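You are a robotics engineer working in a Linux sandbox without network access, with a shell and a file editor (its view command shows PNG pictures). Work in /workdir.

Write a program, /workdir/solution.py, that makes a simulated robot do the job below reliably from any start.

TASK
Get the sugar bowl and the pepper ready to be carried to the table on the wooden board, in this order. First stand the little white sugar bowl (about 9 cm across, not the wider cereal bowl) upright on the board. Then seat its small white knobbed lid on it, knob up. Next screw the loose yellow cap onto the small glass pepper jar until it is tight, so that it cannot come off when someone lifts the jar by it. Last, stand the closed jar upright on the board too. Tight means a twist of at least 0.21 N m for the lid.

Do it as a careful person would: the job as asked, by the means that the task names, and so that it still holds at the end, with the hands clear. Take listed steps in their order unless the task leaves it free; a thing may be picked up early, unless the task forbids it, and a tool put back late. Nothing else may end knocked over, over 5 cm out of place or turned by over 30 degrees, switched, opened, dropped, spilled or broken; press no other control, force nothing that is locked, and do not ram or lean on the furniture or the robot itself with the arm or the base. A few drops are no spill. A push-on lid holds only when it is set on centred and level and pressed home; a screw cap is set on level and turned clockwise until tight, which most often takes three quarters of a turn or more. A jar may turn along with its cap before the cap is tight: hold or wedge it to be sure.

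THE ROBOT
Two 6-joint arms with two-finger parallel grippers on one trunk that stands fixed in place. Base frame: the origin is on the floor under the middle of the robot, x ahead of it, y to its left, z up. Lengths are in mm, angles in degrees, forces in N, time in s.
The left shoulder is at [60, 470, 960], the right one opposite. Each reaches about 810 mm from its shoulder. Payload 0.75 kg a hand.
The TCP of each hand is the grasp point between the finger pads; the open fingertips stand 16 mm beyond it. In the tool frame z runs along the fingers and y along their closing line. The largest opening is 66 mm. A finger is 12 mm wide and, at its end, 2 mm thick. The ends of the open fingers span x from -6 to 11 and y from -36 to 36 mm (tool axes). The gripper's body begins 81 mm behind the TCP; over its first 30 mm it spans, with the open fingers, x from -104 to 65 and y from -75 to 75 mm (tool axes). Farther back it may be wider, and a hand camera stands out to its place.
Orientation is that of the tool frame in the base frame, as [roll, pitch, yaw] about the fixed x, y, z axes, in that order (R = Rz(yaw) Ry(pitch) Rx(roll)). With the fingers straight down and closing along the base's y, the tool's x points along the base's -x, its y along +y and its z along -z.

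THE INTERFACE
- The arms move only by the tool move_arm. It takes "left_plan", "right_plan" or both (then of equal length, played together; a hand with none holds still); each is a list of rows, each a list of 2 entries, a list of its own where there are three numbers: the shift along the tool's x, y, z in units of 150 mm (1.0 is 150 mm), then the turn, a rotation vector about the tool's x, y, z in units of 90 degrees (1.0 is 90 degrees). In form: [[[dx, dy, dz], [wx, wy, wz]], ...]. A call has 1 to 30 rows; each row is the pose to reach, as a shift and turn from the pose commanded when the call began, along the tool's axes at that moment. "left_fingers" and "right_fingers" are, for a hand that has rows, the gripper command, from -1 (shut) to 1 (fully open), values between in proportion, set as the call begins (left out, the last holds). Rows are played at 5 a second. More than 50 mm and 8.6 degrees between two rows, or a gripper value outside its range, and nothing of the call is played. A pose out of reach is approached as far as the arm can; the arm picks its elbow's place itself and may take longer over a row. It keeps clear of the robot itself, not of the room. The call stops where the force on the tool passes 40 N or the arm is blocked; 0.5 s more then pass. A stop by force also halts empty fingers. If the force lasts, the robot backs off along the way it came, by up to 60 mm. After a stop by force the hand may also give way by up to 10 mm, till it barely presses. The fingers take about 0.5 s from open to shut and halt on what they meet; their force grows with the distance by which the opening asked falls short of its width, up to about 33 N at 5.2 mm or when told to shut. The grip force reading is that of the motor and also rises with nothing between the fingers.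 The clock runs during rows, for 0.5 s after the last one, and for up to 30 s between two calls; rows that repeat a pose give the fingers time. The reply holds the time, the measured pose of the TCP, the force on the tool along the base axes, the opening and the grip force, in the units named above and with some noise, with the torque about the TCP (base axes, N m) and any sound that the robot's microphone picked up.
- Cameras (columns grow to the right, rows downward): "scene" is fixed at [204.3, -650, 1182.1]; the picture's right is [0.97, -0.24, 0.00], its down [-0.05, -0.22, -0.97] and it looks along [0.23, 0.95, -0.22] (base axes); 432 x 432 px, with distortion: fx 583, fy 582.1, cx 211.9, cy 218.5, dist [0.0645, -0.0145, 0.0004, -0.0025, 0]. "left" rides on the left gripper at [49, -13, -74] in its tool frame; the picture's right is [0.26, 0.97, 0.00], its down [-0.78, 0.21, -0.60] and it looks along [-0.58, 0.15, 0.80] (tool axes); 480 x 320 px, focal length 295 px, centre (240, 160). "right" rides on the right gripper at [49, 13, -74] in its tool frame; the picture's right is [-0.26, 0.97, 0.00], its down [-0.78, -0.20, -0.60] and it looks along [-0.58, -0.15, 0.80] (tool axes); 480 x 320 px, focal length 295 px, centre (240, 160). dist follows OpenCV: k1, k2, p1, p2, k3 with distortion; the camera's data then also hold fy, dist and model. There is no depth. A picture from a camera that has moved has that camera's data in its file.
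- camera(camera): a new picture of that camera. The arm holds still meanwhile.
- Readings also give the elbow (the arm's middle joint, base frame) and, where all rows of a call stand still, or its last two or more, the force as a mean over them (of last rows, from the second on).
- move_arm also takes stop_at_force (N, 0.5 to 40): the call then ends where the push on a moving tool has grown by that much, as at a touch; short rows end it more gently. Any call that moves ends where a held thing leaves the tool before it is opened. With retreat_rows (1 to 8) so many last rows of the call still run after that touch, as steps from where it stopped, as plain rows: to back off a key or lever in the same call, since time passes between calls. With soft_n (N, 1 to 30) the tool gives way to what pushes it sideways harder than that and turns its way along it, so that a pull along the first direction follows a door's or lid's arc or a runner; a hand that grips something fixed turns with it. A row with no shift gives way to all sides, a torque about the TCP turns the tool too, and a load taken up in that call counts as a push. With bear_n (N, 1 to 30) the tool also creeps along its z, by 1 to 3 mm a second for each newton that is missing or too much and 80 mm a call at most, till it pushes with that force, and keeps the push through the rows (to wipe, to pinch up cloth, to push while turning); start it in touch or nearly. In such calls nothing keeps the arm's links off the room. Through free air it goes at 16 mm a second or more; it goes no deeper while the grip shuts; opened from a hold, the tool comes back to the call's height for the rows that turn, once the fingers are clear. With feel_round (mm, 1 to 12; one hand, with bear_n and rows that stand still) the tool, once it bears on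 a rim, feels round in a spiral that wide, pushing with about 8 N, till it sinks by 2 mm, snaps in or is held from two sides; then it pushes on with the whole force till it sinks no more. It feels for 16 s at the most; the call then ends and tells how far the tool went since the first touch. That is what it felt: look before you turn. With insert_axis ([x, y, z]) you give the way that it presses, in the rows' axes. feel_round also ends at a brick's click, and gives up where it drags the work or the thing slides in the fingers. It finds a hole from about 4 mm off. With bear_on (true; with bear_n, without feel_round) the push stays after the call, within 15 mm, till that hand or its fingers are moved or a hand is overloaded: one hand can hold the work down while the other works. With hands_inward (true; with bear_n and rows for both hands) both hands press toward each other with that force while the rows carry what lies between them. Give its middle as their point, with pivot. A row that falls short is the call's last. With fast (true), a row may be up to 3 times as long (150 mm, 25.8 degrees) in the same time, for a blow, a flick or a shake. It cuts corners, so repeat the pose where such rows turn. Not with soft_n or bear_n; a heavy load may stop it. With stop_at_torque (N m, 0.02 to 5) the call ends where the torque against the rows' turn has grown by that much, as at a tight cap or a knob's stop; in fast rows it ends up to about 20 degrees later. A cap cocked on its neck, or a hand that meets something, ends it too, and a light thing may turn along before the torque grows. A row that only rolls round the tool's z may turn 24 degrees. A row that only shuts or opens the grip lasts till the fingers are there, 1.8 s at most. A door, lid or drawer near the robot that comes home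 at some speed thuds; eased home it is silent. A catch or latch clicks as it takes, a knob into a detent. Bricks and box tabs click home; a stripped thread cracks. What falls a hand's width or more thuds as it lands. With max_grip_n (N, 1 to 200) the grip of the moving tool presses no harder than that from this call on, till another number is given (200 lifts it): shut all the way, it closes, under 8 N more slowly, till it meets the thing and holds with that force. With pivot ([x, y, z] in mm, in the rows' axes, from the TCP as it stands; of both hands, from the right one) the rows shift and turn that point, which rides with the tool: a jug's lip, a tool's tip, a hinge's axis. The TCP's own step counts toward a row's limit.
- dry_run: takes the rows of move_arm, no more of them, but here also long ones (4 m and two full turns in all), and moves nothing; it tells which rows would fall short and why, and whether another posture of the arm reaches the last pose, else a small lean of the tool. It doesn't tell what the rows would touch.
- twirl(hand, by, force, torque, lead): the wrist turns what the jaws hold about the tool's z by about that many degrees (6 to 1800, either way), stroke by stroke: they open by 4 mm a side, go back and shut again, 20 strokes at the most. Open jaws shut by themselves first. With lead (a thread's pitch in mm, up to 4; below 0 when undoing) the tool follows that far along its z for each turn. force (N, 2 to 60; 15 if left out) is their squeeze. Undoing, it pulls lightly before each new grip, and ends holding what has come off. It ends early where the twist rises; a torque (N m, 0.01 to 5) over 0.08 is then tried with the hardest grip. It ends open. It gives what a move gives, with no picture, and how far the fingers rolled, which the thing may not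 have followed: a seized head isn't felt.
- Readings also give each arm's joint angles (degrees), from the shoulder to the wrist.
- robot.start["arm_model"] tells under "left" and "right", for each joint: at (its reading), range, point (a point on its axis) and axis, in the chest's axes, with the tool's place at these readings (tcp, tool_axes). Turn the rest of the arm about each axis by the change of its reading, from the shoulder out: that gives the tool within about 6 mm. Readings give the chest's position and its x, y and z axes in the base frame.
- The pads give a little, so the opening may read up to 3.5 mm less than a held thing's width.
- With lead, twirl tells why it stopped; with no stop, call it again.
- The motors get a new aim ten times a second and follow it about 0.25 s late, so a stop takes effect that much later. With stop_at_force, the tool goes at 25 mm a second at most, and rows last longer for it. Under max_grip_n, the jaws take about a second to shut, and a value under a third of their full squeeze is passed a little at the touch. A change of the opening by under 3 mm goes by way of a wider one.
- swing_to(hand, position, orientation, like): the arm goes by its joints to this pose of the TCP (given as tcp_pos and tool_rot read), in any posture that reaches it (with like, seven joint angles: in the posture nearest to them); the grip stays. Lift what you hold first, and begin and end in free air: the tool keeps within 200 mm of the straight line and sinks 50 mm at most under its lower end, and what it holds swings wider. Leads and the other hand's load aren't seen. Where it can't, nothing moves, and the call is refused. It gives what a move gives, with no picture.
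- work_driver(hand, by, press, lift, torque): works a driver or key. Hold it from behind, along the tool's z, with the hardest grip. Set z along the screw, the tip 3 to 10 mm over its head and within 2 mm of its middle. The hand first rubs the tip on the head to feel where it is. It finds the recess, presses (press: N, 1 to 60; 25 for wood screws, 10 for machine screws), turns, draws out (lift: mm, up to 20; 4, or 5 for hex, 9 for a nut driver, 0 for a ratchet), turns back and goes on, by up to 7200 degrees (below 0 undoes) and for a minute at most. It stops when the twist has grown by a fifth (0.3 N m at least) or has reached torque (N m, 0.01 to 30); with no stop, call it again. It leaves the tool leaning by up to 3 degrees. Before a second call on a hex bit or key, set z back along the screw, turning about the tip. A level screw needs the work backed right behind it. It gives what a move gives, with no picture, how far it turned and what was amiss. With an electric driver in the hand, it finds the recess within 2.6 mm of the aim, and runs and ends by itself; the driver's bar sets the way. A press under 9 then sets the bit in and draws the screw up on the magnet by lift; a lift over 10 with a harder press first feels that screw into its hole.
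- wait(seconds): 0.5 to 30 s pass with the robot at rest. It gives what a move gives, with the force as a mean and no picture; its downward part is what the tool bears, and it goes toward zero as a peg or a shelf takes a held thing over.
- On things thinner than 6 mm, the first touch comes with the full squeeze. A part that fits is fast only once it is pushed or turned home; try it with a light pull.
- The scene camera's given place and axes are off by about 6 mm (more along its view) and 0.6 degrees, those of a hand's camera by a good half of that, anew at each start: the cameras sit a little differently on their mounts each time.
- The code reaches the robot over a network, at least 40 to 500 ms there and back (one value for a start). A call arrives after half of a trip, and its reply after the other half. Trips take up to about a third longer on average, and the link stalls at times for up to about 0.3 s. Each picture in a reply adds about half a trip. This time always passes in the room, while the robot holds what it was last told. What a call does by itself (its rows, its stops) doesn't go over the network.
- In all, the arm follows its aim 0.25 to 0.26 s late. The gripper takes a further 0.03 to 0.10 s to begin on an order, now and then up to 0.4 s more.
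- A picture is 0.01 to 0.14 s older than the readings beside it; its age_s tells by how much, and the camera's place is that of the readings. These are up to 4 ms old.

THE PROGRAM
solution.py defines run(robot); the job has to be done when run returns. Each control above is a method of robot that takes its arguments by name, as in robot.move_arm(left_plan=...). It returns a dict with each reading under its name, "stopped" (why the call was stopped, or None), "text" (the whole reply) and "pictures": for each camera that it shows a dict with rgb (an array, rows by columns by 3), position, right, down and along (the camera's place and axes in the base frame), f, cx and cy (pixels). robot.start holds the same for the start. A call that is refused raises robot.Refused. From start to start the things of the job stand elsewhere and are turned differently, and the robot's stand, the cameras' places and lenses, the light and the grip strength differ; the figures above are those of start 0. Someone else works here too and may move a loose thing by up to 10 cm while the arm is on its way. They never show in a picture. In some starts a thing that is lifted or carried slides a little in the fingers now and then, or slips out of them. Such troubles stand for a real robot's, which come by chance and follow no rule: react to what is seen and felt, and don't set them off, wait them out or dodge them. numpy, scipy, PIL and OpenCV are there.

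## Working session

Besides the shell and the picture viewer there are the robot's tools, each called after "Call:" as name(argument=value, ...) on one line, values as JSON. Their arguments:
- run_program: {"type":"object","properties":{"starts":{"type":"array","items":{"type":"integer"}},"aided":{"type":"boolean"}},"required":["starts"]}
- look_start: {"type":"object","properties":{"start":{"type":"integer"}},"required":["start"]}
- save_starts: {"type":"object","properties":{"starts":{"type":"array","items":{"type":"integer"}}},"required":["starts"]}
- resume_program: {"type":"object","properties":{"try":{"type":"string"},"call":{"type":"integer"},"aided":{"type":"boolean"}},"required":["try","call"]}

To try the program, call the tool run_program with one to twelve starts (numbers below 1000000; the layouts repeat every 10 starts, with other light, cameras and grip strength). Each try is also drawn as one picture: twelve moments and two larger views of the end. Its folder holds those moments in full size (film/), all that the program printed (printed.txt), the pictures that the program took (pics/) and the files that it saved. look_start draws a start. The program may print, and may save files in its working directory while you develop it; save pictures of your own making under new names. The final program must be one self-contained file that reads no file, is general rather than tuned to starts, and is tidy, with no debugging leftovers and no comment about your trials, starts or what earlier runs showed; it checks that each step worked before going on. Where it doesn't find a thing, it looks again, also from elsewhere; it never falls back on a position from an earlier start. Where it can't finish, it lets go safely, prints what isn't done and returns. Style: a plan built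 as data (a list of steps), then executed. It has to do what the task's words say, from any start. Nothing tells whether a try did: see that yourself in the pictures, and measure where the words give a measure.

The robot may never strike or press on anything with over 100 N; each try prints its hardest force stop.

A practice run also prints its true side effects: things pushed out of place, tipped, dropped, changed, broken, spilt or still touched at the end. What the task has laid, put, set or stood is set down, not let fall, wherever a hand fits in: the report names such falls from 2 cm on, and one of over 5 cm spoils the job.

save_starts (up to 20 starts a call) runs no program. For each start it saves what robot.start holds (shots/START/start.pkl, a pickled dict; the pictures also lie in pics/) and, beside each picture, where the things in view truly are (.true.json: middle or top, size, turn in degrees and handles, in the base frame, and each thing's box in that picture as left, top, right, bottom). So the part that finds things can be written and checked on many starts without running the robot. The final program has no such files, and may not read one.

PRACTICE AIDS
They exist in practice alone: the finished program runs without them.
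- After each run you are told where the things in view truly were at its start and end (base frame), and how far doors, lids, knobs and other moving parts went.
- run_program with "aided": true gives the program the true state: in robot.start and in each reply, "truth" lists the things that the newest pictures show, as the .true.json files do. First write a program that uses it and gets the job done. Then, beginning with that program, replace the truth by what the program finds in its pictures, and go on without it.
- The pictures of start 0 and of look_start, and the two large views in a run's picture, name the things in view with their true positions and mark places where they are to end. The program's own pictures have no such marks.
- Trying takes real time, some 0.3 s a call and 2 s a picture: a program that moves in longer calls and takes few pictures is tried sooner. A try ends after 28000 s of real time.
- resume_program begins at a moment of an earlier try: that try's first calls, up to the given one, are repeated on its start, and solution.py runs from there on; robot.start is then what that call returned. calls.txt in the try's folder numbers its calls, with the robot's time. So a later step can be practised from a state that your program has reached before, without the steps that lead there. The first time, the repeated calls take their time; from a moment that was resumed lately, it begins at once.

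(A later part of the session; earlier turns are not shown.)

Call:
run_program(starts=[1,2,3,4,6,7,9,15], aided=true)

```text
start 1: the program ran to its end; ended at 68 s after 30 calls; force stops 0; side effects: none; picture: runs/006_start1/film.png
truly, at the start (base frame, mm): sugar bowl middle [500.0, -50.0, 882.0], turned 90.0 degrees; chopping board top [435.0, 200.0, 872.0], turned 90.0 degrees; sugar bowl lid middle [348.0, -55.0, 868.0], turned -118.0 degrees; spice jar middle [435.0, -162.0, 900.0], turned -63.0 degrees; lid middle [430.0, -240.0, 859.0], turned 90.0 degrees; wooden board middle [435.0, 200.0, 861.0], turned 90.0 degrees; spoon middle [600.0, -180.0, 859.0], turned 94.0 degrees; cereal bowl middle [640.0, 40.0, 884.0], turned -90.0 degrees; kitchen scale tare button middle [624.0, 205.0, 869.0], slid to -0.0 (shut 0.0, open 2.0); top bench drawer middle [511.0, 79.0, 706.0], slid to 0.0 (shut 0.0, open 400.0); rice cooker heat dial middle [713.0, -180.0, 902.0], turned to 210.0 degrees (shut 210.0, open 0.0)
truly, at the end (base frame, mm): sugar bowl middle [500.0, -50.0, 882.0], turned 90.0 degrees; chopping board top [435.0, 200.0, 872.0], turned 90.0 degrees; sugar bowl lid middle [348.0, -55.0, 868.0], turned -118.0 degrees; wooden board middle [435.0, 200.0, 861.0], turned 90.0 degrees; lid middle [430.0, -240.0, 859.0], turned 90.0 degrees; kitchen scale tare button middle [624.0, 205.0, 869.0], slid to -0.0 (shut 0.0, open 2.0); cereal bowl middle [640.0, 40.0, 884.0], turned -90.0 degrees; top bench drawer middle [511.0, 79.0, 706.0], slid to 0.0 (shut 0.0, open 400.0); kitchen scale middle [710.0, 260.0, 859.0], turned -90.0 degrees; spoon middle [600.0, -180.0, 859.0], turned 94.0 degrees; lid middle [650.0, 435.0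, 1014.0], turned -90.0 degrees; mug middle [650.0, -400.0, 897.0], turned 150.0 degrees; rice jar middle [650.0, 435.0, 934.0], turned -90.0 degrees
truly, parts that move: kitchen scale tare button slides from 0 (shut) to 2 (open) mm: -0 at the start, -0 to -0 on the way, -0 at the end; top bench drawer slides from 0 (shut) to 400 (open) mm: 0 at the start, 0 to 0 on the way, 0 at the end; rice cooker heat dial turns from 210 (shut) to 0 (open) degrees: 210 at the start, 210 to 210 on the way, 210 at the end

start 2: the program ran to its end; ended at 53 s after 30 calls; force stops 0; side effects: none; picture: runs/006_start2/film.png
truly, at the start (base frame, mm): sugar bowl middle [448.0, -17.0, 882.0], turned -91.0 degrees; chopping board top [435.0, 250.0, 872.0], turned 90.0 degrees; sugar bowl lid middle [344.0, -11.0, 868.0], turned 178.0 degrees; spice jar middle [386.0, -121.0, 900.0], turned 119.0 degrees; wooden board middle [435.0, 250.0, 861.0], turned 90.0 degrees; lid middle [430.0, -190.0, 859.0], turned 90.0 degrees; kitchen scale tare button middle [624.0, 255.0, 869.0], slid to -0.0 (shut 0.0, open 2.0); cereal bowl middle [640.0, 90.0, 884.0], turned -90.0 degrees; spoon middle [600.0, -130.0, 859.0], turned 94.0 degrees; top bench drawer middle [511.0, 129.0, 706.0], slid to 0.0 (shut 0.0, open 400.0)
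truly, at the end (base frame, mm): sugar bowl middle [448.0, -17.0, 882.0], turned -91.0 degrees; chopping board top [435.0, 250.0, 872.0], turned 90.0 degrees; sugar bowl lid middle [344.0, -11.0, 868.0], turned 178.0 degrees; spice jar middle [386.0, -121.0, 900.0], turned 119.0 degrees; wooden board middle [435.0, 250.0, 861.0], turned 90.0 degrees; cereal bowl middle [640.0, 90.0, 884.0], turned -90.0 degrees; kitchen scale tare button middle [624.0, 255.0, 869.0], slid to -0.0 (shut 0.0, open 2.0); lid middle [430.0, -190.0, 859.0], turned 90.0 degrees; top bench drawer middle [511.0, 129.0, 706.0], slid to 0.0 (shut 0.0, open 400.0); spoon middle [600.0, -130.0, 859.0], turned 94.0 degrees; tongs middle [596.0, -564.0, 865.0], turned 90.0 degrees; mug middle [650.0, -350.0, 897.0], turned 150.0 degrees; kitchen scale middle [710.0, 310.0, 859.0], turned -90.0 degrees
truly, parts that move: kitchen scale tare button slides from 0 (shut) to 2 (open) mm: -0 at the start, -0 to -0 on the way, -0 at the end; top bench drawer slides from 0 (shut) to 400 (open) mm: 0 at the start, 0 to 0 on the way, 0 at the end; rice cooker heat dial turns from 210 (shut) to 0 (open) degrees: 210 at the start, 210 to 210 on the way, 210 at the end

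start 3: the program ran to its end; ended at 55 s after 30 calls; force stops 0; side effects: none; picture: runs/006_start3/film.png
truly, at the start (base frame, mm): sugar bowl middle [487.0, -2.0, 882.0], turned -165.0 degrees; chopping board top [408.0, 363.0, 872.0], turned 95.0 degrees; sugar bowl lid middle [339.0, 65.0, 868.0], turned -52.0 degrees; spice jar middle [488.0, -139.0, 900.0], turned 88.0 degrees; tongs middle [596.0, -564.0, 865.0], turned 90.0 degrees; wooden board middle [408.0, 363.0, 861.0], turned 95.0 degrees; slice of bread middle [711.0, -729.0, 863.0]; toaster browning dial middle [697.0, -550.0, 888.0], turned to 100.0 degrees (shut 0.0, open 250.0); side plate middle [710.0, -730.0, 860.0], turned -90.0 degrees; lid middle [430.0, -190.0, 859.0], turned 90.0 degrees; cereal bowl middle [640.0, 90.0, 884.0], turned -90.0 degrees
truly, at the end (base frame, mm): sugar bowl middle [487.0, -2.0, 882.0], turned -165.0 degrees; chopping board top [408.0, 363.0, 872.0], turned 95.0 degrees; sugar bowl lid middle [339.0, 65.0, 868.0], turned -52.0 degrees; spice jar middle [488.0, -139.0, 900.0], turned 88.0 degrees; wooden board middle [408.0, 363.0, 861.0], turned 95.0 degrees; cereal bowl middle [640.0, 90.0, 884.0], turned -90.0 degrees; lid middle [430.0, -190.0, 859.0], turned 90.0 degrees; top bench drawer middle [511.0, 129.0, 706.0], slid to 0.0 (shut 0.0, open 400.0); spoon middle [600.0, -130.0, 859.0], turned 94.0 degrees; tongs middle [596.0, -564.0, 865.0], turned 90.0 degrees; mug middle [650.0, -350.0, 897.0], turned 150.0 degrees; kitchen scale middle [710.0, 310.0, 859.0], turned -90.0 degrees
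truly, parts that move: toaster browning dial turns from 0 (shut) to 250 (open) degrees: 100 at the start, 100 to 100 on the way, 100 at the end; kitchen scale tare button slides from 0 (shut) to 2 (open) mm: -0 at the start, -0 to -0 on the way, -0 at the end; rice cooker heat dial turns from 210 (shut) to 0 (open) degrees: 210 at the start, 210 to 210 on the way, 210 at the end; top bench drawer slides from 0 (shut) to 400 (open) mm: 0 at the start, 0 to 0 on the way, 0 at the end

start 4: the program ran to its end; ended at 52 s after 30 calls; force stops 0; side effects: none; picture: runs/006_start4/film.png
truly, at the start (base frame, mm): sugar bowl middle [439.0, 51.0, 882.0], turned 2.0 degrees; chopping board top [435.0, 300.0, 872.0], turned 90.0 degrees; sugar bowl lid middle [331.0, 40.0, 868.0], turned 6.0 degrees; spice jar middle [345.0, -81.0, 900.0], turned 143.0 degrees; lid middle [430.0, -140.0, 859.0], turned 90.0 degrees; wooden board middle [435.0, 300.0, 861.0], turned 90.0 degrees; spoon middle [600.0, -80.0, 859.0], turned 94.0 degrees; cereal bowl middle [640.0, 140.0, 884.0], turned -90.0 degrees; kitchen scale tare button middle [624.0, 305.0, 869.0], slid to -0.0 (shut 0.0, open 2.0)
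truly, at the end (base frame, mm): sugar bowl middle [439.0, 51.0, 882.0], turned 2.0 degrees; chopping board top [435.0, 300.0, 872.0], turned 90.0 degrees; sugar bowl lid middle [331.0, 40.0, 868.0], turned 6.0 degrees; spice jar middle [345.0, -81.0, 900.0], turned 143.0 degrees; wooden board middle [435.0, 300.0, 861.0], turned 90.0 degrees; cereal bowl middle [640.0, 140.0, 884.0], turned -90.0 degrees; lid middle [430.0, -140.0, 859.0], turned 90.0 degrees; kitchen scale tare button middle [624.0, 305.0, 869.0], slid to -0.0 (shut 0.0, open 2.0); top bench drawer middle [511.0, 179.0, 706.0], slid to 0.0 (shut 0.0, open 400.0); spoon middle [600.0, -80.0, 859.0], turned 94.0 degrees; tongs middle [596.0, -514.0, 865.0], turned 90.0 degrees; mug middle [650.0, -300.0, 897.0], turned 150.0 degrees
truly, parts that move: kitchen scale tare button slides from 0 (shut) to 2 (open) mm: -0 at the start, -0 to -0 on the way, -0 at the end; rice cooker heat dial turns from 210 (shut) to 0 (open) degrees: 210 at the start, 210 to 210 on the way, 210 at the end; top bench drawer slides from 0 (shut) to 400 (open) mm: 0 at the start, 0 to 0 on the way, 0 at the end

start 6: the program ran to its end; ended at 52 s after 30 calls; force stops 0; side effects: none; picture: runs/006_start6/film.png
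truly, at the start (base frame, mm): sugar bowl middle [550.0, 50.0, 882.0], turned 90.0 degrees; chopping board top [485.0, 300.0, 872.0], turned 90.0 degrees; sugar bowl lid middle [435.0, 24.0, 868.0], turned 179.0 degrees; spice jar middle [389.0, -119.0, 900.0], turned 72.0 degrees; lid middle [480.0, -140.0, 859.0], turned 90.0 degrees; wooden board middle [485.0, 300.0, 861.0], turned 90.0 degrees; spoon middle [650.0, -80.0, 859.0], turned 94.0 degrees; cereal bowl middle [690.0, 140.0, 884.0], turned -90.0 degrees; kitchen scale tare button middle [674.0, 305.0, 869.0], slid to -0.0 (shut 0.0, open 2.0); top bench drawer middle [561.0, 179.0, 706.0], slid to 0.0 (shut 0.0, open 400.0)
truly, at the end (base frame, mm): sugar bowl middle [550.0, 50.0, 882.0], turned 90.0 degrees; chopping board top [485.0, 300.0, 872.0], turned 90.0 degrees; sugar bowl lid middle [435.0, 24.0, 868.0], turned 179.0 degrees; spice jar middle [389.0, -119.0, 900.0], turned 72.0 degrees; wooden board middle [485.0, 300.0, 861.0], turned 90.0 degrees; lid middle [480.0, -140.0, 859.0], turned 90.0 degrees; cereal bowl middle [690.0, 140.0, 884.0], turned -90.0 degrees; top bench drawer middle [561.0, 179.0, 706.0], slid to 0.0 (shut 0.0, open 400.0); kitchen scale tare button middle [674.0, 305.0, 869.0], slid to -0.0 (shut 0.0, open 2.0); spoon middle [650.0, -80.0, 859.0], turned 94.0 degrees; tongs middle [646.0, -514.0, 865.0], turned 90.0 degrees
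truly, parts that move: kitchen scale tare button slides from 0 (shut) to 2 (open) mm: -0 at the start, -0 to -0 on the way, -0 at the end; top bench drawer slides from 0 (shut) to 400 (open) mm: 0 at the start, 0 to 0 on the way, 0 at the end; rice cooker heat dial turns from 210 (shut) to 0 (open) degrees: 210 at the start, 210 to 210 on the way, 210 at the end

start 7: the program ran to its end; ended at 57 s after 30 calls; force stops 0; side effects: none; picture: runs/006_start7/film.png
truly, at the start (base frame, mm): sugar bowl middle [482.0, 58.0, 882.0], turned 5.0 degrees; chopping board top [435.0, 300.0, 872.0], turned 90.0 degrees; sugar bowl lid middle [351.0, 49.0, 868.0], turned 14.0 degrees; spice jar middle [462.0, -73.0, 900.0], turned 21.0 degrees; lid middle [430.0, -140.0, 859.0], turned 90.0 degrees; wooden board middle [435.0, 300.0, 861.0], turned 90.0 degrees; spoon middle [600.0, -80.0, 859.0], turned 94.0 degrees; cereal bowl middle [640.0, 140.0, 884.0], turned -90.0 degrees; kitchen scale tare button middle [624.0, 305.0, 869.0], slid to -0.0 (shut 0.0, open 2.0); top bench drawer middle [511.0, 179.0, 706.0], slid to 0.0 (shut 0.0, open 400.0)
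truly, at the end (base frame, mm): sugar bowl middle [482.0, 58.0, 882.0], turned 5.0 degrees; chopping board top [435.0, 300.0, 872.0], turned 90.0 degrees; sugar bowl lid middle [351.0, 49.0, 868.0], turned 14.0 degrees; spice jar middle [462.0, -73.0, 900.0], turned 21.0 degrees; wooden board middle [435.0, 300.0, 861.0], turned 90.0 degrees; cereal bowl middle [640.0, 140.0, 884.0], turned -90.0 degrees; lid middle [430.0, -140.0, 859.0], turned 90.0 degrees; kitchen scale tare button middle [624.0, 305.0, 869.0], slid to -0.0 (shut 0.0, open 2.0); top bench drawer middle [511.0, 179.0, 706.0], slid to 0.0 (shut 0.0, open 400.0); spoon middle [600.0, -80.0, 859.0], turned 94.0 degrees; tongs middle [596.0, -514.0, 865.0], turned 90.0 degrees; mug middle [650.0, -300.0, 897.0], turned 150.0 degrees
truly, parts that move: kitchen scale tare button slides from 0 (shut) to 2 (open) mm: -0 at the start, -0 to -0 on the way, -0 at the end; top bench drawer slides from 0 (shut) to 400 (open) mm: 0 at the start, 0 to 0 on the way, 0 at the end; rice cooker heat dial turns from 210 (shut) to 0 (open) degrees: 210 at the start, 210 to 210 on the way, 210 at the end

start 9: the program ran to its end; ended at 54 s after 30 calls; force stops 0; side effects: none; picture: runs/006_start9/film.png
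truly, at the start (base frame, mm): sugar bowl middle [477.0, -110.0, 882.0], turned 88.0 degrees; chopping board top [435.0, 250.0, 872.0], turned 90.0 degrees; sugar bowl lid middle [362.0, -38.0, 868.0], turned 173.0 degrees; spice jar middle [367.0, -178.0, 900.0], turned -32.0 degrees; lid middle [430.0, -190.0, 859.0], turned 90.0 degrees; wooden board middle [435.0, 250.0, 861.0], turned 90.0 degrees; spoon middle [600.0, -130.0, 859.0], turned 94.0 degrees; cereal bowl middle [640.0, 90.0, 884.0], turned -90.0 degrees; top bench drawer middle [511.0, 129.0, 706.0], slid to 0.0 (shut 0.0, open 400.0); kitchen scale tare button middle [624.0, 255.0, 869.0], slid to -0.0 (shut 0.0, open 2.0); mug middle [650.0, -350.0, 897.0], turned 150.0 degrees; rice cooker heat dial middle [713.0, -130.0, 902.0], turned to 210.0 degrees (shut 210.0, open 0.0)
truly, at the end (base frame, mm): sugar bowl middle [477.0, -110.0, 882.0], turned 88.0 degrees; chopping board top [435.0, 250.0, 872.0], turned 90.0 degrees; sugar bowl lid middle [362.0, -38.0, 868.0], turned 173.0 degrees; spice jar middle [367.0, -178.0, 900.0], turned -32.0 degrees; wooden board middle [435.0, 250.0, 861.0], turned 90.0 degrees; cereal bowl middle [640.0, 90.0, 884.0], turned -90.0 degrees; kitchen scale tare button middle [624.0, 255.0, 869.0], slid to -0.0 (shut 0.0, open 2.0); lid middle [430.0, -190.0, 859.0], turned 90.0 degrees; top bench drawer middle [511.0, 129.0, 706.0], slid to 0.0 (shut 0.0, open 400.0); spoon middle [600.0, -130.0, 859.0], turned 94.0 degrees; tongs middle [596.0, -564.0, 865.0], turned 90.0 degrees; mug middle [650.0, -350.0, 897.0], turned 150.0 degrees; kitchen scale middle [710.0, 310.0, 859.0], turned -90.0 degrees
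truly, parts that move: top bench drawer slides from 0 (shut) to 400 (open) mm: 0 at the start, 0 to 0 on the way, 0 at the end; kitchen scale tare button slides from 0 (shut) to 2 (open) mm: -0 at the start, -0 to -0 on the way, -0 at the end; rice cooker heat dial turns from 210 (shut) to 0 (open) degrees: 210 at the start, 210 to 210 on the way, 210 at the end

start 15: the program ran to its end; ended at 52 s after 30 calls; force stops 0; side effects: none; picture: runs/006_start15/film.png
truly, at the start (base frame, mm): sugar bowl middle [500.0, 0.0, 882.0], turned 90.0 degrees; chopping board top [435.0, 250.0, 872.0], turned 90.0 degrees; sugar bowl lid middle [351.0, 3.0, 868.0], turned -175.0 degrees; spice jar middle [343.0, -160.0, 900.0], turned 54.0 degrees; wooden board middle [435.0, 250.0, 861.0], turned 90.0 degrees; lid middle [430.0, -190.0, 859.0], turned 90.0 degrees; kitchen scale tare button middle [624.0, 255.0, 869.0], slid to -0.0 (shut 0.0, open 2.0); cereal bowl middle [640.0, 90.0, 884.0], turned -90.0 degrees; spoon middle [600.0, -130.0, 859.0], turned 94.0 degrees; top bench drawer middle [511.0, 129.0, 706.0], slid to 0.0 (shut 0.0, open 400.0)
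truly, at the end (base frame, mm): sugar bowl middle [500.0, 0.0, 882.0], turned 90.0 degrees; chopping board top [435.0, 250.0, 872.0], turned 90.0 degrees; sugar bowl lid middle [351.0, 3.0, 868.0], turned -175.0 degrees; spice jar middle [343.0, -160.0, 900.0], turned 54.0 degrees; wooden board middle [435.0, 250.0, 861.0], turned 90.0 degrees; cereal bowl middle [640.0, 90.0, 884.0], turned -90.0 degrees; kitchen scale tare button middle [624.0, 255.0, 869.0], slid to -0.0 (shut 0.0, open 2.0); lid middle [430.0, -190.0, 859.0], turned 90.0 degrees; top bench drawer middle [511.0, 129.0, 706.0], slid to 0.0 (shut 0.0, open 400.0); spoon middle [600.0, -130.0, 859.0], turned 94.0 degrees; tongs middle [595.0, -564.0, 865.0], turned 90.0 degrees; mug middle [650.0, -350.0, 897.0], turned 150.0 degrees; kitchen scale middle [710.0, 310.0, 859.0], turned -90.0 degrees
truly, parts that move: kitchen scale tare button slides from 0 (shut) to 2 (open) mm: -0 at the start, -0 to -0 on the way, -0 at the end; top bench drawer slides from 0 (shut) to 400 (open) mm: 0 at the start, 0 to 0 on the way, 0 at the end; rice cooker heat dial turns from 210 (shut) to 0 (open) degrees: 210 at the start, 210 to 210 on the way, 210 at the end
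```

```bash
cd /workdir && ls -la . parts dev runs && cat parts/10_head.py parts/20_arm.py
```

```text
.:
total 52
drwxr-xr-x  8 agent agent  4096 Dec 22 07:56 .
drwxr-xr-x 22 root  root   4096 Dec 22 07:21 ..
drwxr-xr-x  3 agent agent  4096 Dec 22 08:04 dev
drwxr-xr-x  2 agent agent  4096 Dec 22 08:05 parts
drwxr-xr-x  2 agent agent  4096 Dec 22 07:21 pics
drwxr-xr-x 17 agent agent  4096 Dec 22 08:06 runs
drwxr-xr-x 22 agent agent  4096 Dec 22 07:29 shots
-rw-r--r--  1 agent agent 18788 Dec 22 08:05 solution.py
drwxr-xr-x  3 agent agent  4096 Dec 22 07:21 start0

dev:
total 99596
drwxr-xr-x 3 agent agent     4096 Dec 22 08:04 .
drwxr-xr-x 8 agent agent     4096 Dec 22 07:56 ..
drwxr-xr-x 2 agent agent     4096 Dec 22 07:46 __pycache__
-rw-r--r-- 1 agent agent  1817529 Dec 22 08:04 a.png
-rw-r--r-- 1 agent agent 13910078 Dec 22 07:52 ba0.pkl
-rw-r--r-- 1 agent agent 13905078 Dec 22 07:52 ba1.pkl
-rw-r--r-- 1 agent agent 13897637 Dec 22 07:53 ba6.pkl
-rw-r--r-- 1 agent agent 13904860 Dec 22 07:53 ba7.pkl
-rw-r--r-- 1 agent agent     2857 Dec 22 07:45 base.py
-rw-r--r-- 1 agent agent      406 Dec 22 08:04 cal005.pkl
-rw-r--r-- 1 agent agent     4258 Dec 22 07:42 ex1.py
-rw-r--r-- 1 agent agent     1355 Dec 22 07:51 ex2.py
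-rw-r--r-- 1 agent agent      529 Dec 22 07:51 ex3.py
-rw-r--r-- 1 agent agent     1914 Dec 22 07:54 ex4.py
-rw-r--r-- 1 agent agent      733 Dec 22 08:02 ex5.py
-rw-r--r-- 1 agent agent     1480 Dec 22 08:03 ex6.py
-rw-r--r-- 1 agent agent     4787 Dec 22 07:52 loc0.py
-rw-r--r-- 1 agent agent  3489036 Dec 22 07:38 m0.png
-rw-r--r-- 1 agent agent  3312970 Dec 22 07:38 m1.png
-rw-r--r-- 1 agent agent  3431233 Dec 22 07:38 m2.png
-rw-r--r-- 1 agent agent  3452175 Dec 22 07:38 m3.png
-rw-r--r-- 1 agent agent     1181 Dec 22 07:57 off.py
-rw-r--r-- 1 agent agent      821 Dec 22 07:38 sum.py
-rw-r--r-- 1 agent agent 30787829 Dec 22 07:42 vp.pkl

parts:
total 44
drwxr-xr-x 2 agent agent 4096 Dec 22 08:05 .
drwxr-xr-x 8 agent agent 4096 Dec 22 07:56 ..
-rw-r--r-- 1 agent agent 1569 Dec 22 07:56 10_head.py
-rw-r--r-- 1 agent agent 9165 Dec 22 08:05 20_arm.py
-rw-r--r-- 1 agent agent 5906 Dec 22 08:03 30_views.py
-rw-r--r-- 1 agent agent 1237 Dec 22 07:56 hook.py
-rw-r--r-- 1 agent agent 2053 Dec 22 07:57 probe1.py
-rw-r--r-- 1 agent agent  911 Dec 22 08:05 probe2.py

runs:
total 68
drwxr-xr-x 17 agent agent 4096 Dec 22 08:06 .
drwxr-xr-x  8 agent agent 4096 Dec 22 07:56 ..
drwxr-xr-x  4 agent agent 4096 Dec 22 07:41 002_start0
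drwxr-xr-x  4 agent agent 4096 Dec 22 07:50 003_start0
drwxr-xr-x  4 agent agent 4096 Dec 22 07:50 003_start1
drwxr-xr-x  4 agent agent 4096 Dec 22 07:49 003_start6
drwxr-xr-x  4 agent agent 4096 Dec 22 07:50 003_start7
drwxr-xr-x  4 agent agent 4096 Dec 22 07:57 004_start0
drwxr-xr-x  4 agent agent 4096 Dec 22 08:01 005_start0
drwxr-xr-x  4 agent agent 4096 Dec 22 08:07 006_start1
drwxr-xr-x  4 agent agent 4096 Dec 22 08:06 006_start15
drwxr-xr-x  4 agent agent 4096 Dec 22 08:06 006_start2
drwxr-xr-x  4 agent agent 4096 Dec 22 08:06 006_start3
drwxr-xr-x  4 agent agent 4096 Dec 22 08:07 006_start4
drwxr-xr-x  4 agent agent 4096 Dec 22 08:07 006_start6
drwxr-xr-x  4 agent agent 4096 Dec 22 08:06 006_start7
drwxr-xr-x  4 agent agent 4096 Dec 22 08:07 006_start9
"""Put the sugar bowl, its lid and the closed pepper jar on the wooden board.

The hand cameras are first calibrated on the counter's speckle, which gives the true pose of each hand.
The things are then found by fitting their outlines in several pictures, and PLAN is carried out step by step.
Lengths are in mm and angles in degrees, in the base frame.
"""
from dataclasses import dataclass

import cv2
import numpy as np
from scipy.optimize import least_squares
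from scipy.spatial.transform import Rotation

UP = np.array([0.0, 0.0, 1.0])


class Trouble(Exception):
    """Something didn't go as planned."""


# ---------------------------------------------------------------- geometry

def turn(vector):
    return Rotation.from_rotvec(vector, degrees=True).as_matrix()


def turn_vector(matrix):
    return Rotation.from_matrix(matrix).as_rotvec(degrees=True)


def tool_axes(heading, tilt=0.0, roll=0.0):
    """Fingers down, swung out by `tilt` toward `heading`, then rolled about themselves."""
    return Rotation.from_euler("ZYZ", [heading, 180 - tilt, roll], degrees=True).as_matrix()


def direction(heading):
    return np.array([np.cos(np.radians(heading)), np.sin(np.radians(heading)), 0.0])


def lean(axis):
    """The angle between an axis and the vertical."""
    return np.degrees(np.arccos(np.clip(axis[2], -1, 1)))


def span(a, b):
    """The level distance between two points."""
    return np.linalg.norm(np.asarray(a)[..., :2] - np.asarray(b)[..., :2], axis=-1)


def at_height(point, z):
    return np.array([point[0], point[1], z], float)


# ---------------------------------------------------------------- arms

JOINTS = [0, 1, 3, 4, 5, 6]
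SLACK = np.array([0.15, 0.92, 0.42, 0.08, 0.18, 0.15])  # how far each joint trails its command
LEAST_ELBOW = 48                                       # a straighter arm reads its own friction as a push
FULL_OPENING = 66.0


class Arm:
    """One arm: its kinematics, its calibration and its moves, all in true poses."""

    def __init__(self, robot, name):
        self.robot, self.name = robot, name
        start = robot.start
        model, chest = start["arm_model"][name], np.array(start["chest position"])
        axes = np.array(model["axis"])[JOINTS]
        self.axes = axes / np.linalg.norm(axes, axis=1, keepdims=True)
        self.points = np.array(model["point"])[JOINTS] + chest
        self.home = np.array(model["at"])[JOINTS]
        self.limits = np.array(model["range"])[JOINTS]
        self.home_tcp = np.array(model["tcp"]) + chest
        self.home_axes = Rotation.from_matrix(np.array(model["tool_axes"]).T).as_matrix()
        self.shoulder = self.points[1]
        self.side = np.sign(self.shoulder[1])
        self.errors = np.zeros(12)      # six joint offsets, then the shift and turn of the camera on its mount
        self.trail = np.zeros(6)        # commanded minus measured joint angles
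        self.read(start)
        tcp, tool = self.forward(self.joints)[:2]
        picture = start["pictures"][name]
        camera = Rotation.from_matrix(np.array([picture[k] for k in ("right", "down", "along")]).T).as_matrix()
        self.mount = tool.T @ (picture["position"] - tcp), tool.T @ camera

    def forward(self, joints):
        """The TCP, the tool's axes and the Jacobian at these joint angles."""
        rotation, shift, axes, points = np.eye(3), np.zeros(3), [], []
        for step, axis, point in zip(turn(self.axes * (joints - self.home)[:, None]), self.axes, self.points):
            axes.append(rotation @ axis)
            points.append(rotation @ point + shift)
            shift = shift + rotation @ (point - step @ point)
            rotation = rotation @ step
        tcp = rotation @ self.home_tcp + shift
        jacobian = np.vstack([np.radians(np.cross(axes, tcp - np.array(points))).T, np.transpose(axes)])
        return tcp, rotation @ self.home_axes, jacobian

    def inverse(self, tcp, tool, seed):
        """The joint angles near `seed` for a pose, and what is left of the pose's error."""
        joints = np.array(seed, float)
        for _ in range(40):
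            here, axes, jacobian = self.forward(joints)
            miss = np.r_[tcp - here, turn_vector(tool @ axes.T)]
            if np.abs(miss).max() < 0.01:
                break
            step = np.linalg.solve(jacobian.T @ jacobian + 0.003 * np.eye(6), jacobian.T @ miss)
            joints += step * min(1.0, 20 / np.abs(step).max())
        return joints, np.abs(miss).max()

    def posture(self, tcp, tool):
        """Motor angles that put the tool truly at this pose with joints to spare, or None."""
        waist = -self.side * self.heading(tcp)
        for wrist in (70, -40):
            joints, miss = self.inverse(tcp, tool, [waist, 20, 80, 0, wrist, 0])
            joints[5] = (joints[5] + 180) % 360 - 180
            inside = np.all((joints > self.limits[:, 0] + 5) & (joints < self.limits[:, 1] - 5))
            if miss < 0.1 and inside and joints[2] >= LEAST_ELBOW and abs(joints[3]) < 80:
                return joints - self.errors[:6]
        return None

    def heading(self, point):
        return np.degrees(np.arctan2(point[1] - self.shoulder[1], point[0] - self.shoulder[0]))

    def facing(self, point, tilt=0.0, roll=0.0):
        """Tool axes at `point` that lie in the arm's own plane."""
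        return tool_axes(self.heading(point), tilt, roll)

    def read(self, reply):
        tool = Rotation.from_euler("xyz", reply[self.name + "_tool_rot"], degrees=True).as_matrix()
        seed = np.array(reply[self.name + "_joint angles"])[JOINTS]
        self.joints = self.inverse(np.array(reply[self.name + "_tcp_pos"]), tool, seed)[0]
        self.width = reply[self.name + "_width"]
        self.force = np.array(reply[self.name + "_wrist_force"])

    def pose(self, joints=None):
        """The true TCP and tool axes at these motor angles (by default the present ones)."""
        return self.forward((self.joints if joints is None else joints) + self.errors[:6])[:2]

    def camera_pose(self, joints, errors):
        tcp, tool = self.forward(joints + errors[:6])[:2]
        return tcp + tool @ (self.mount[0] + errors[6:9]), tool @ turn(errors[9:]) @ self.mount[1]

    def call(self, control, **arguments):
        reply = getattr(self.robot, control)(**arguments)
        self.read(reply)
        return reply

    def play(self, path, rest=1, **options):
        """Pass through a list of motor angles, with each joint's slack taken up in the way that it goes."""
        origin, axes = self.forward(self.joints + self.trail)[:2]
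        before, trail, rows = self.joints, self.trail, []
        for joints in path:
            going = np.abs(joints - before) > 0.04
            trail = np.where(going, np.sign(joints - before) * SLACK, trail)
            before = np.where(going, joints, before)
            tcp, tool = self.forward(before + trail)[:2]
            rows.append([list(axes.T @ (tcp - origin) / 150), list(turn_vector(axes.T @ tool) / 90)])
        rows += rows[-1:] * min(rest, 30 - len(rows))
        reply = self.call("move_arm", **{self.name + "_plan": rows}, **options)
        self.trail = np.zeros(6) if reply["stopped"] else np.clip(before + trail - self.joints, -SLACK, SLACK)
        return reply

    def follow(self, path, **options):
        """Play a path of any length; a stop on the way is trouble."""
        for first in range(0, len(path), 28):
            stopped = self.play(path[first:first + 28], **options)["stopped"]
            if stopped:
                raise Trouble(f"the {self.name} hand was {stopped}")

    def line(self, tcp, tool, step):
        """Motor angles along the straight way to a true pose, easing in and out."""
        origin, axes = self.pose()
        swing = turn_vector(tool @ axes.T)
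        count = int(np.ceil(1.3 * max(np.linalg.norm(tcp - origin) / step, np.linalg.norm(swing) / 5, 0.1)))
        joints, path = self.joints + self.errors[:6], []
        for share in ease(count):
            joints, miss = self.inverse(origin + share * (tcp - origin), turn(share * swing) @ axes, joints)
            if miss > 1:
                raise Trouble(f"the way of the {self.name} hand leads out of its reach")
            path.append(joints - self.errors[:6])
        return path

    def go(self, tcp, tool=None, step=25, within=None):
        """Move straight to a true pose; with `within`, correct until the TCP is that near."""
        tool = self.pose()[1] if tool is None else tool
        self.follow(self.line(tcp, tool, step))
        for _ in range(5 if within else 0):
            here, axes = self.pose()
            if np.linalg.norm(here - tcp) <= within and np.linalg.norm(turn_vector(tool @ axes.T)) <= within:
                break
            self.follow(self.line(tcp, tool, step))

    def lift(self, height, step=25):
        self.go(self.pose()[0] + height * UP, step=step)

    def swing(self, tcp, tool):
        """Go by the joints to a true pose, through free air."""
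        goal = self.posture(tcp, tool)
        if goal is None:
            raise Trouble(f"the {self.name} hand can't reach {np.round(tcp)}")
        if min(goal[4], self.joints[4]) < 12 and max(goal[4], self.joints[4]) > -12:
            place, axes = self.forward(goal)[:2]        # rows could flip the wrist where it passes straight
            reply = self.call("swing_to", hand=self.name, position=list(place), like=list(np.insert(goal, 2, 0)),
                              orientation=list(Rotation.from_matrix(axes).as_euler("xyz", degrees=True)))
            self.trail = np.clip(self.trail + goal - self.joints, -SLACK, SLACK)
            if reply["stopped"]:
                raise Trouble(f"the {self.name} hand was {reply['stopped']}")
            return
        poses = [self.pose(self.joints + share * (goal - self.joints)) for share in np.linspace(0, 1, 6)]
        pace = max(max(np.linalg.norm(b[0] - a[0]) / 30, np.linalg.norm(turn_vector(b[1] @ a[1].T)) / 7)
                   for a, b in zip(poses, poses[1:]))
        self.follow([self.joints + share * (goal - self.joints) for share in ease(int(np.ceil(1.3 * 5 * pace)) + 1)])

    def fingers(self, opening, force=200):
        """Set the opening (0 grips, with at most `force`) and give the opening reached."""
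        options = {self.name + "_fingers": 2 * opening / FULL_OPENING - 1, "max_grip_n": force}
        self.call("move_arm", **{self.name + "_plan": [[[0, 0, 0], [0, 0, 0]]] * 5}, **options)
        return self.width


def ease(count):
    """Shares of a way for `count` rows; no row goes over 1.3 times as far as the mean one."""
    share = np.arange(1, count + 1) / count
    return share - 0.29 * np.sin(2 * np.pi * share) / (2 * np.pi)
```

```bash
cd /workdir && cat parts/30_views.py parts/probe2.py parts/hook.py dev/off.py
```

```text
# ---------------------------------------------------------------- pictures and calibration

COUNTER_GUESS = 850.0
MAP_ORIGIN, MAP_SIZE = np.array([200, -480]), (520, 1080)      # the counter from above, 1 mm a pixel
PATCH = 11
ERROR_SPREAD = np.r_[np.tile([0.8, 0.2, 0.2, 2, 2, 3, 3.5, 3.5, 3.5, 0.35, 0.35, 0.35], 2), 3]


class View:
    """A picture of a hand's camera with the camera's true pose."""

    def __init__(self, arm, picture):
        self.arm, self.joints, self.rgb = arm, arm.joints, picture["rgb"]
        self.lens = np.array([[picture["f"], 0, picture["cx"] - 0.5], [0, picture["f"], picture["cy"] - 0.5], [0, 0, 1]])
        self.place(arm.errors)
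        colour = self.rgb.astype(np.float32)
        self.grey = np.log(colour.mean(2) + 10)
        soft = cv2.blur(colour, (7, 7))
        pale = (soft.mean(2) > 60) & (soft.min(2) > 0.73 * soft.max(2))
        self.pale = cv2.erode(pale.astype(np.uint8), np.ones((5, 5), np.uint8))

    def place(self, errors):
        self.position, self.axes = self.arm.camera_pose(self.joints, errors)

    def project(self, points):
        local = (points - self.position) @ self.axes @ self.lens.T
        return local[..., :2] / np.maximum(local[..., 2:], 1.0)

    def onto(self, pixels, z):
        """Where the rays of these pixels meet the level plane at height z."""
        rays = np.c_[pixels, np.ones(len(pixels))] @ np.linalg.inv(self.lens).T @ self.axes.T
        return self.position + rays * (z - self.position[2]) / rays[:, 2:]

    def from_above(self, image, z, reach=2.2):
        """An image of this view laid onto the map at height z, and where it is known."""
        corner = np.r_[MAP_ORIGIN, z] - self.position
        warp = self.lens @ self.axes.T @ np.c_[np.eye(3)[:, :2], corner]
        x, y = np.ogrid[:MAP_SIZE[0], :MAP_SIZE[1]]
        near = np.hypot(x + corner[0], y + corner[1]) < -reach * corner[2]
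        ahead = warp[2, 0] * x + warp[2, 1] * y + warp[2, 2] > 30
        flags = cv2.INTER_LINEAR | cv2.WARP_INVERSE_MAP
        inside = cv2.warpPerspective(np.ones(image.shape[:2], np.float32), warp, MAP_SIZE, flags=flags) > 0.99
        return cv2.warpPerspective(image, warp, MAP_SIZE, flags=flags), inside & (near & ahead).T

    def speckle(self, z):
        """The counter's speckle from above, and where whole patches of it show."""
        blur = max(0.3, 0.5 * self.lens[0, 0] / (self.position[2] - z))
        layers, known = self.from_above(np.dstack([cv2.GaussianBlur(self.grey, (0, 0), blur), self.pale]), z)
        mask = (known & (layers[..., 1] > 0.99)).astype(np.float32)
        fine = cv2.GaussianBlur(layers[..., 0], (0, 0), 0.8)
        coarse = cv2.GaussianBlur(fine * mask, (0, 0), 4) / (cv2.GaussianBlur(mask, (0, 0), 4) + 1e-6)
        return (fine - coarse) * mask, cv2.erode(mask, np.ones((2 * PATCH + 1,) * 2, np.uint8), borderValue=0) > 0


def peak_offset(before, peak, after):
    return (before - after) / (2 * (before + after - 2 * peak) - 1e-9)


def match_speckle(first, second, radius):
    """Pairs of map points that show the same speckle in two views from above, or None."""
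    both, edge = first[1] & second[1], PATCH + radius + 1
    both[:edge] = both[-edge:] = both[:, :edge] = both[:, -edge:] = False
    step = int(max(7, np.sqrt(both.sum() / 70)))
    pairs = []
    for y, x in np.argwhere(both[::step, ::step]) * step:
        patch, field = (image[y - r:y + r + 1, x - r:x + r + 1]
                        for image, r in ((first[0], PATCH), (second[0], PATCH + radius)))
        likeness = cv2.matchTemplate(field, patch, cv2.TM_CCOEFF_NORMED)
        _, best, _, (i, j) = cv2.minMaxLoc(likeness)
        if best > 0.55 and 0 < min(i, j) and max(i, j) < 2 * radius:
            pairs.append([[x, y], [x + i - radius + peak_offset(*likeness[j, i - 1:i + 2]),
                                   y + j - radius + peak_offset(*likeness[j - 1:j + 2, i])]])
    if len(pairs) < 12:
        return None
    pairs = np.array(pairs, float)
    agree = cv2.findHomography(pairs[:, 0], pairs[:, 1], cv2.RANSAC, 1.5 if radius > 5 else 0.7)[1]
    return pairs[agree.ravel() > 0] + MAP_ORIGIN if agree is not None and agree.sum() >= 12 else None


def calibrate(arms, views, counter):
    """Fit the arms' errors and the counter's height so that all views agree on the speckle.

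    Gives the height and the typical disagreement in pixels."""
    def apply(values):
        for arm, errors in zip(arms, values[:24].reshape(2, 12)):
            arm.errors = errors.copy()
        for view in views:
            view.place(view.arm.errors)
        return COUNTER_GUESS + values[24]

    def disagreement(values):
        z = apply(values)
        return [(b.project(a.onto(in_a, z)) - in_b).ravel() for a, b, in_a, in_b in matches]

    def cost(values):
        misses = np.concatenate(disagreement(values))
        weight = np.sqrt(6 * len(views) / len(misses)) / 0.3       # a view's points share its reading's noise
        return np.r_[weight * misses / np.sqrt(1 + np.abs(misses) / 0.7), values / ERROR_SPREAD]

    values = np.r_[arms[0].errors, arms[1].errors, counter - COUNTER_GUESS]
    for radius in (36, 12, 3):
        z = apply(values)
        speckles, matches = [view.speckle(z) for view in views], []
        for i, j in zip(*np.triu_indices(len(views), 1)):
            pairs = match_speckle(speckles[i], speckles[j], radius)
            if pairs is not None:
                points = np.dstack([pairs, np.full(pairs.shape[:2], z)])
                matches.append((views[i], views[j], views[i].project(points[:, 0]), views[j].project(points[:, 1])))
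        if not all(any(view.arm is arm for pair in matches for view in pair[:2]) for arm in arms):
            return counter, np.inf
        values = least_squares(cost, values, x_scale=ERROR_SPREAD, max_nfev=12).x
    return apply(values), np.median(np.abs(np.concatenate(disagreement(values))))


SURVEY = {
    "right": [(30, 300, 270, -10, 30), (52, 390, 260, -10, 12), (58, 450, 210, -5, -2), (45, 480, 190, 0, -85),
              (50, 520, 170, 25, 50), (42, 470, 190, -5, 112), (40, 380, 170, -18, 60)],
    "left": [(-25, 280, 290, -12, -25), (-48, 360, 280, -10, 10), (-60, 500, 170, 0, 15), (-58, 450, 210, -5, -30),
             (-57, 560, 170, 25, -57), (-52, 490, 180, 0, -130), (-50, 420, 180, -15, -80)],
}
def run(robot):
    arms = [Arm(robot, "left"), Arm(robot, "right")]
    def park(a):
        p = np.array([280, a.side * 400, 1100.]); a.swing(p, a.facing(p))
    def look(a): return View(a, robot.camera(camera=a.name)["pictures"][a.name])
    park(arms[0])
    for a in arms[::-1]:
        for hd, d, z, tilt, az in SURVEY[a.name]:
            p = at_height(a.shoulder + d * direction(hd), 850 + z); a.swing(p, a.facing(p, tilt, hd - az)); look(a)
        if a.name == 'right': park(a)


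# ---- development hook
import pickle as _pickle, time as _time, traceback as _tb
LOG = []
def note(*a):
    LOG.append(('note', a, None))
    with open('notes.txt', 'a') as f: print(*a, file=f)
np.set_printoptions(precision=1, suppress=True, linewidth=200)
class _Spy:
    def __init__(self, robot):
        self.r, self.start, self.Refused = robot, robot.start, robot.Refused
        self.n = 0; self.truth = {}; self.keep(robot.start)
        LOG.append(('start', {}, dict(robot.start)))
    def keep(self, o):
        for t in o.get('truth') or []:
            if 'centre' in t and not (t['name'] == 'lid' and t['size'][0] > 45): self.truth[t['name']] = t
    def __getattr__(self, name):
        def f(**k):
            o = getattr(self.r, name)(**k); self.n += 1; self.keep(o)
            LOG.append((name, k, dict(o)))
            extra = [l for l in o['text'].split('\n') if not l.startswith(('t:', 'left_', 'right_', 'chest', 'taken', 'left joints', 'right joints'))]
            if extra: note('  call', self.n, name, extra)
            return o
        return f
_run = run
def run(robot):
    try: _run(_Spy(robot))
    except Exception: print(_tb.format_exc()[-1500:])
    finally: _pickle.dump(LOG, open('log.pkl', 'wb'))
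"""load the parts offline"""
import pickle, numpy as np, glob, os
np.set_printoptions(precision=2,suppress=True,linewidth=180)
_src=''.join(open(f).read() for f in sorted(glob.glob('/workdir/parts/[0-9]*.py')))
exec(compile(_src,'parts','exec'))
class Stub:
    def __init__(s,start): s.start=start
def load(run):
    L=pickle.load(open(f'/workdir/runs/{run}/log.pkl','rb'))
    start=L[0][2]; arms={h:Arm(Stub(start),h) for h in('left','right')}; V=[]; truth={}; n=-1
    for name,k,o in L:
        if o is None: continue
        n+=1
        for t in o.get('truth') or []:
            if 'centre' in t and not (t['name']=='lid' and t['size'][0]>45): truth[t['name']]=t
        if 'left_tcp_pos' in o:
            for a in arms.values(): a.read(o)
        if name=='camera' and k['camera']!='scene':
            v=View(arms[k['camera']],o['pictures'][k['camera']]); v.truth=dict(truth); v.call=n; v.width=v.arm.width; V.append(v)
    return L,list(arms.values()),V
def sheet(ims,name='/workdir/dev/a.png',cols=3):
    ims=list(ims)
    while len(ims)%cols: ims.append(ims[0]*0)
    cv2.imwrite(name,np.vstack([np.hstack(ims[i:i+cols]) for i in range(0,len(ims),cols)])[...,::-1])
```

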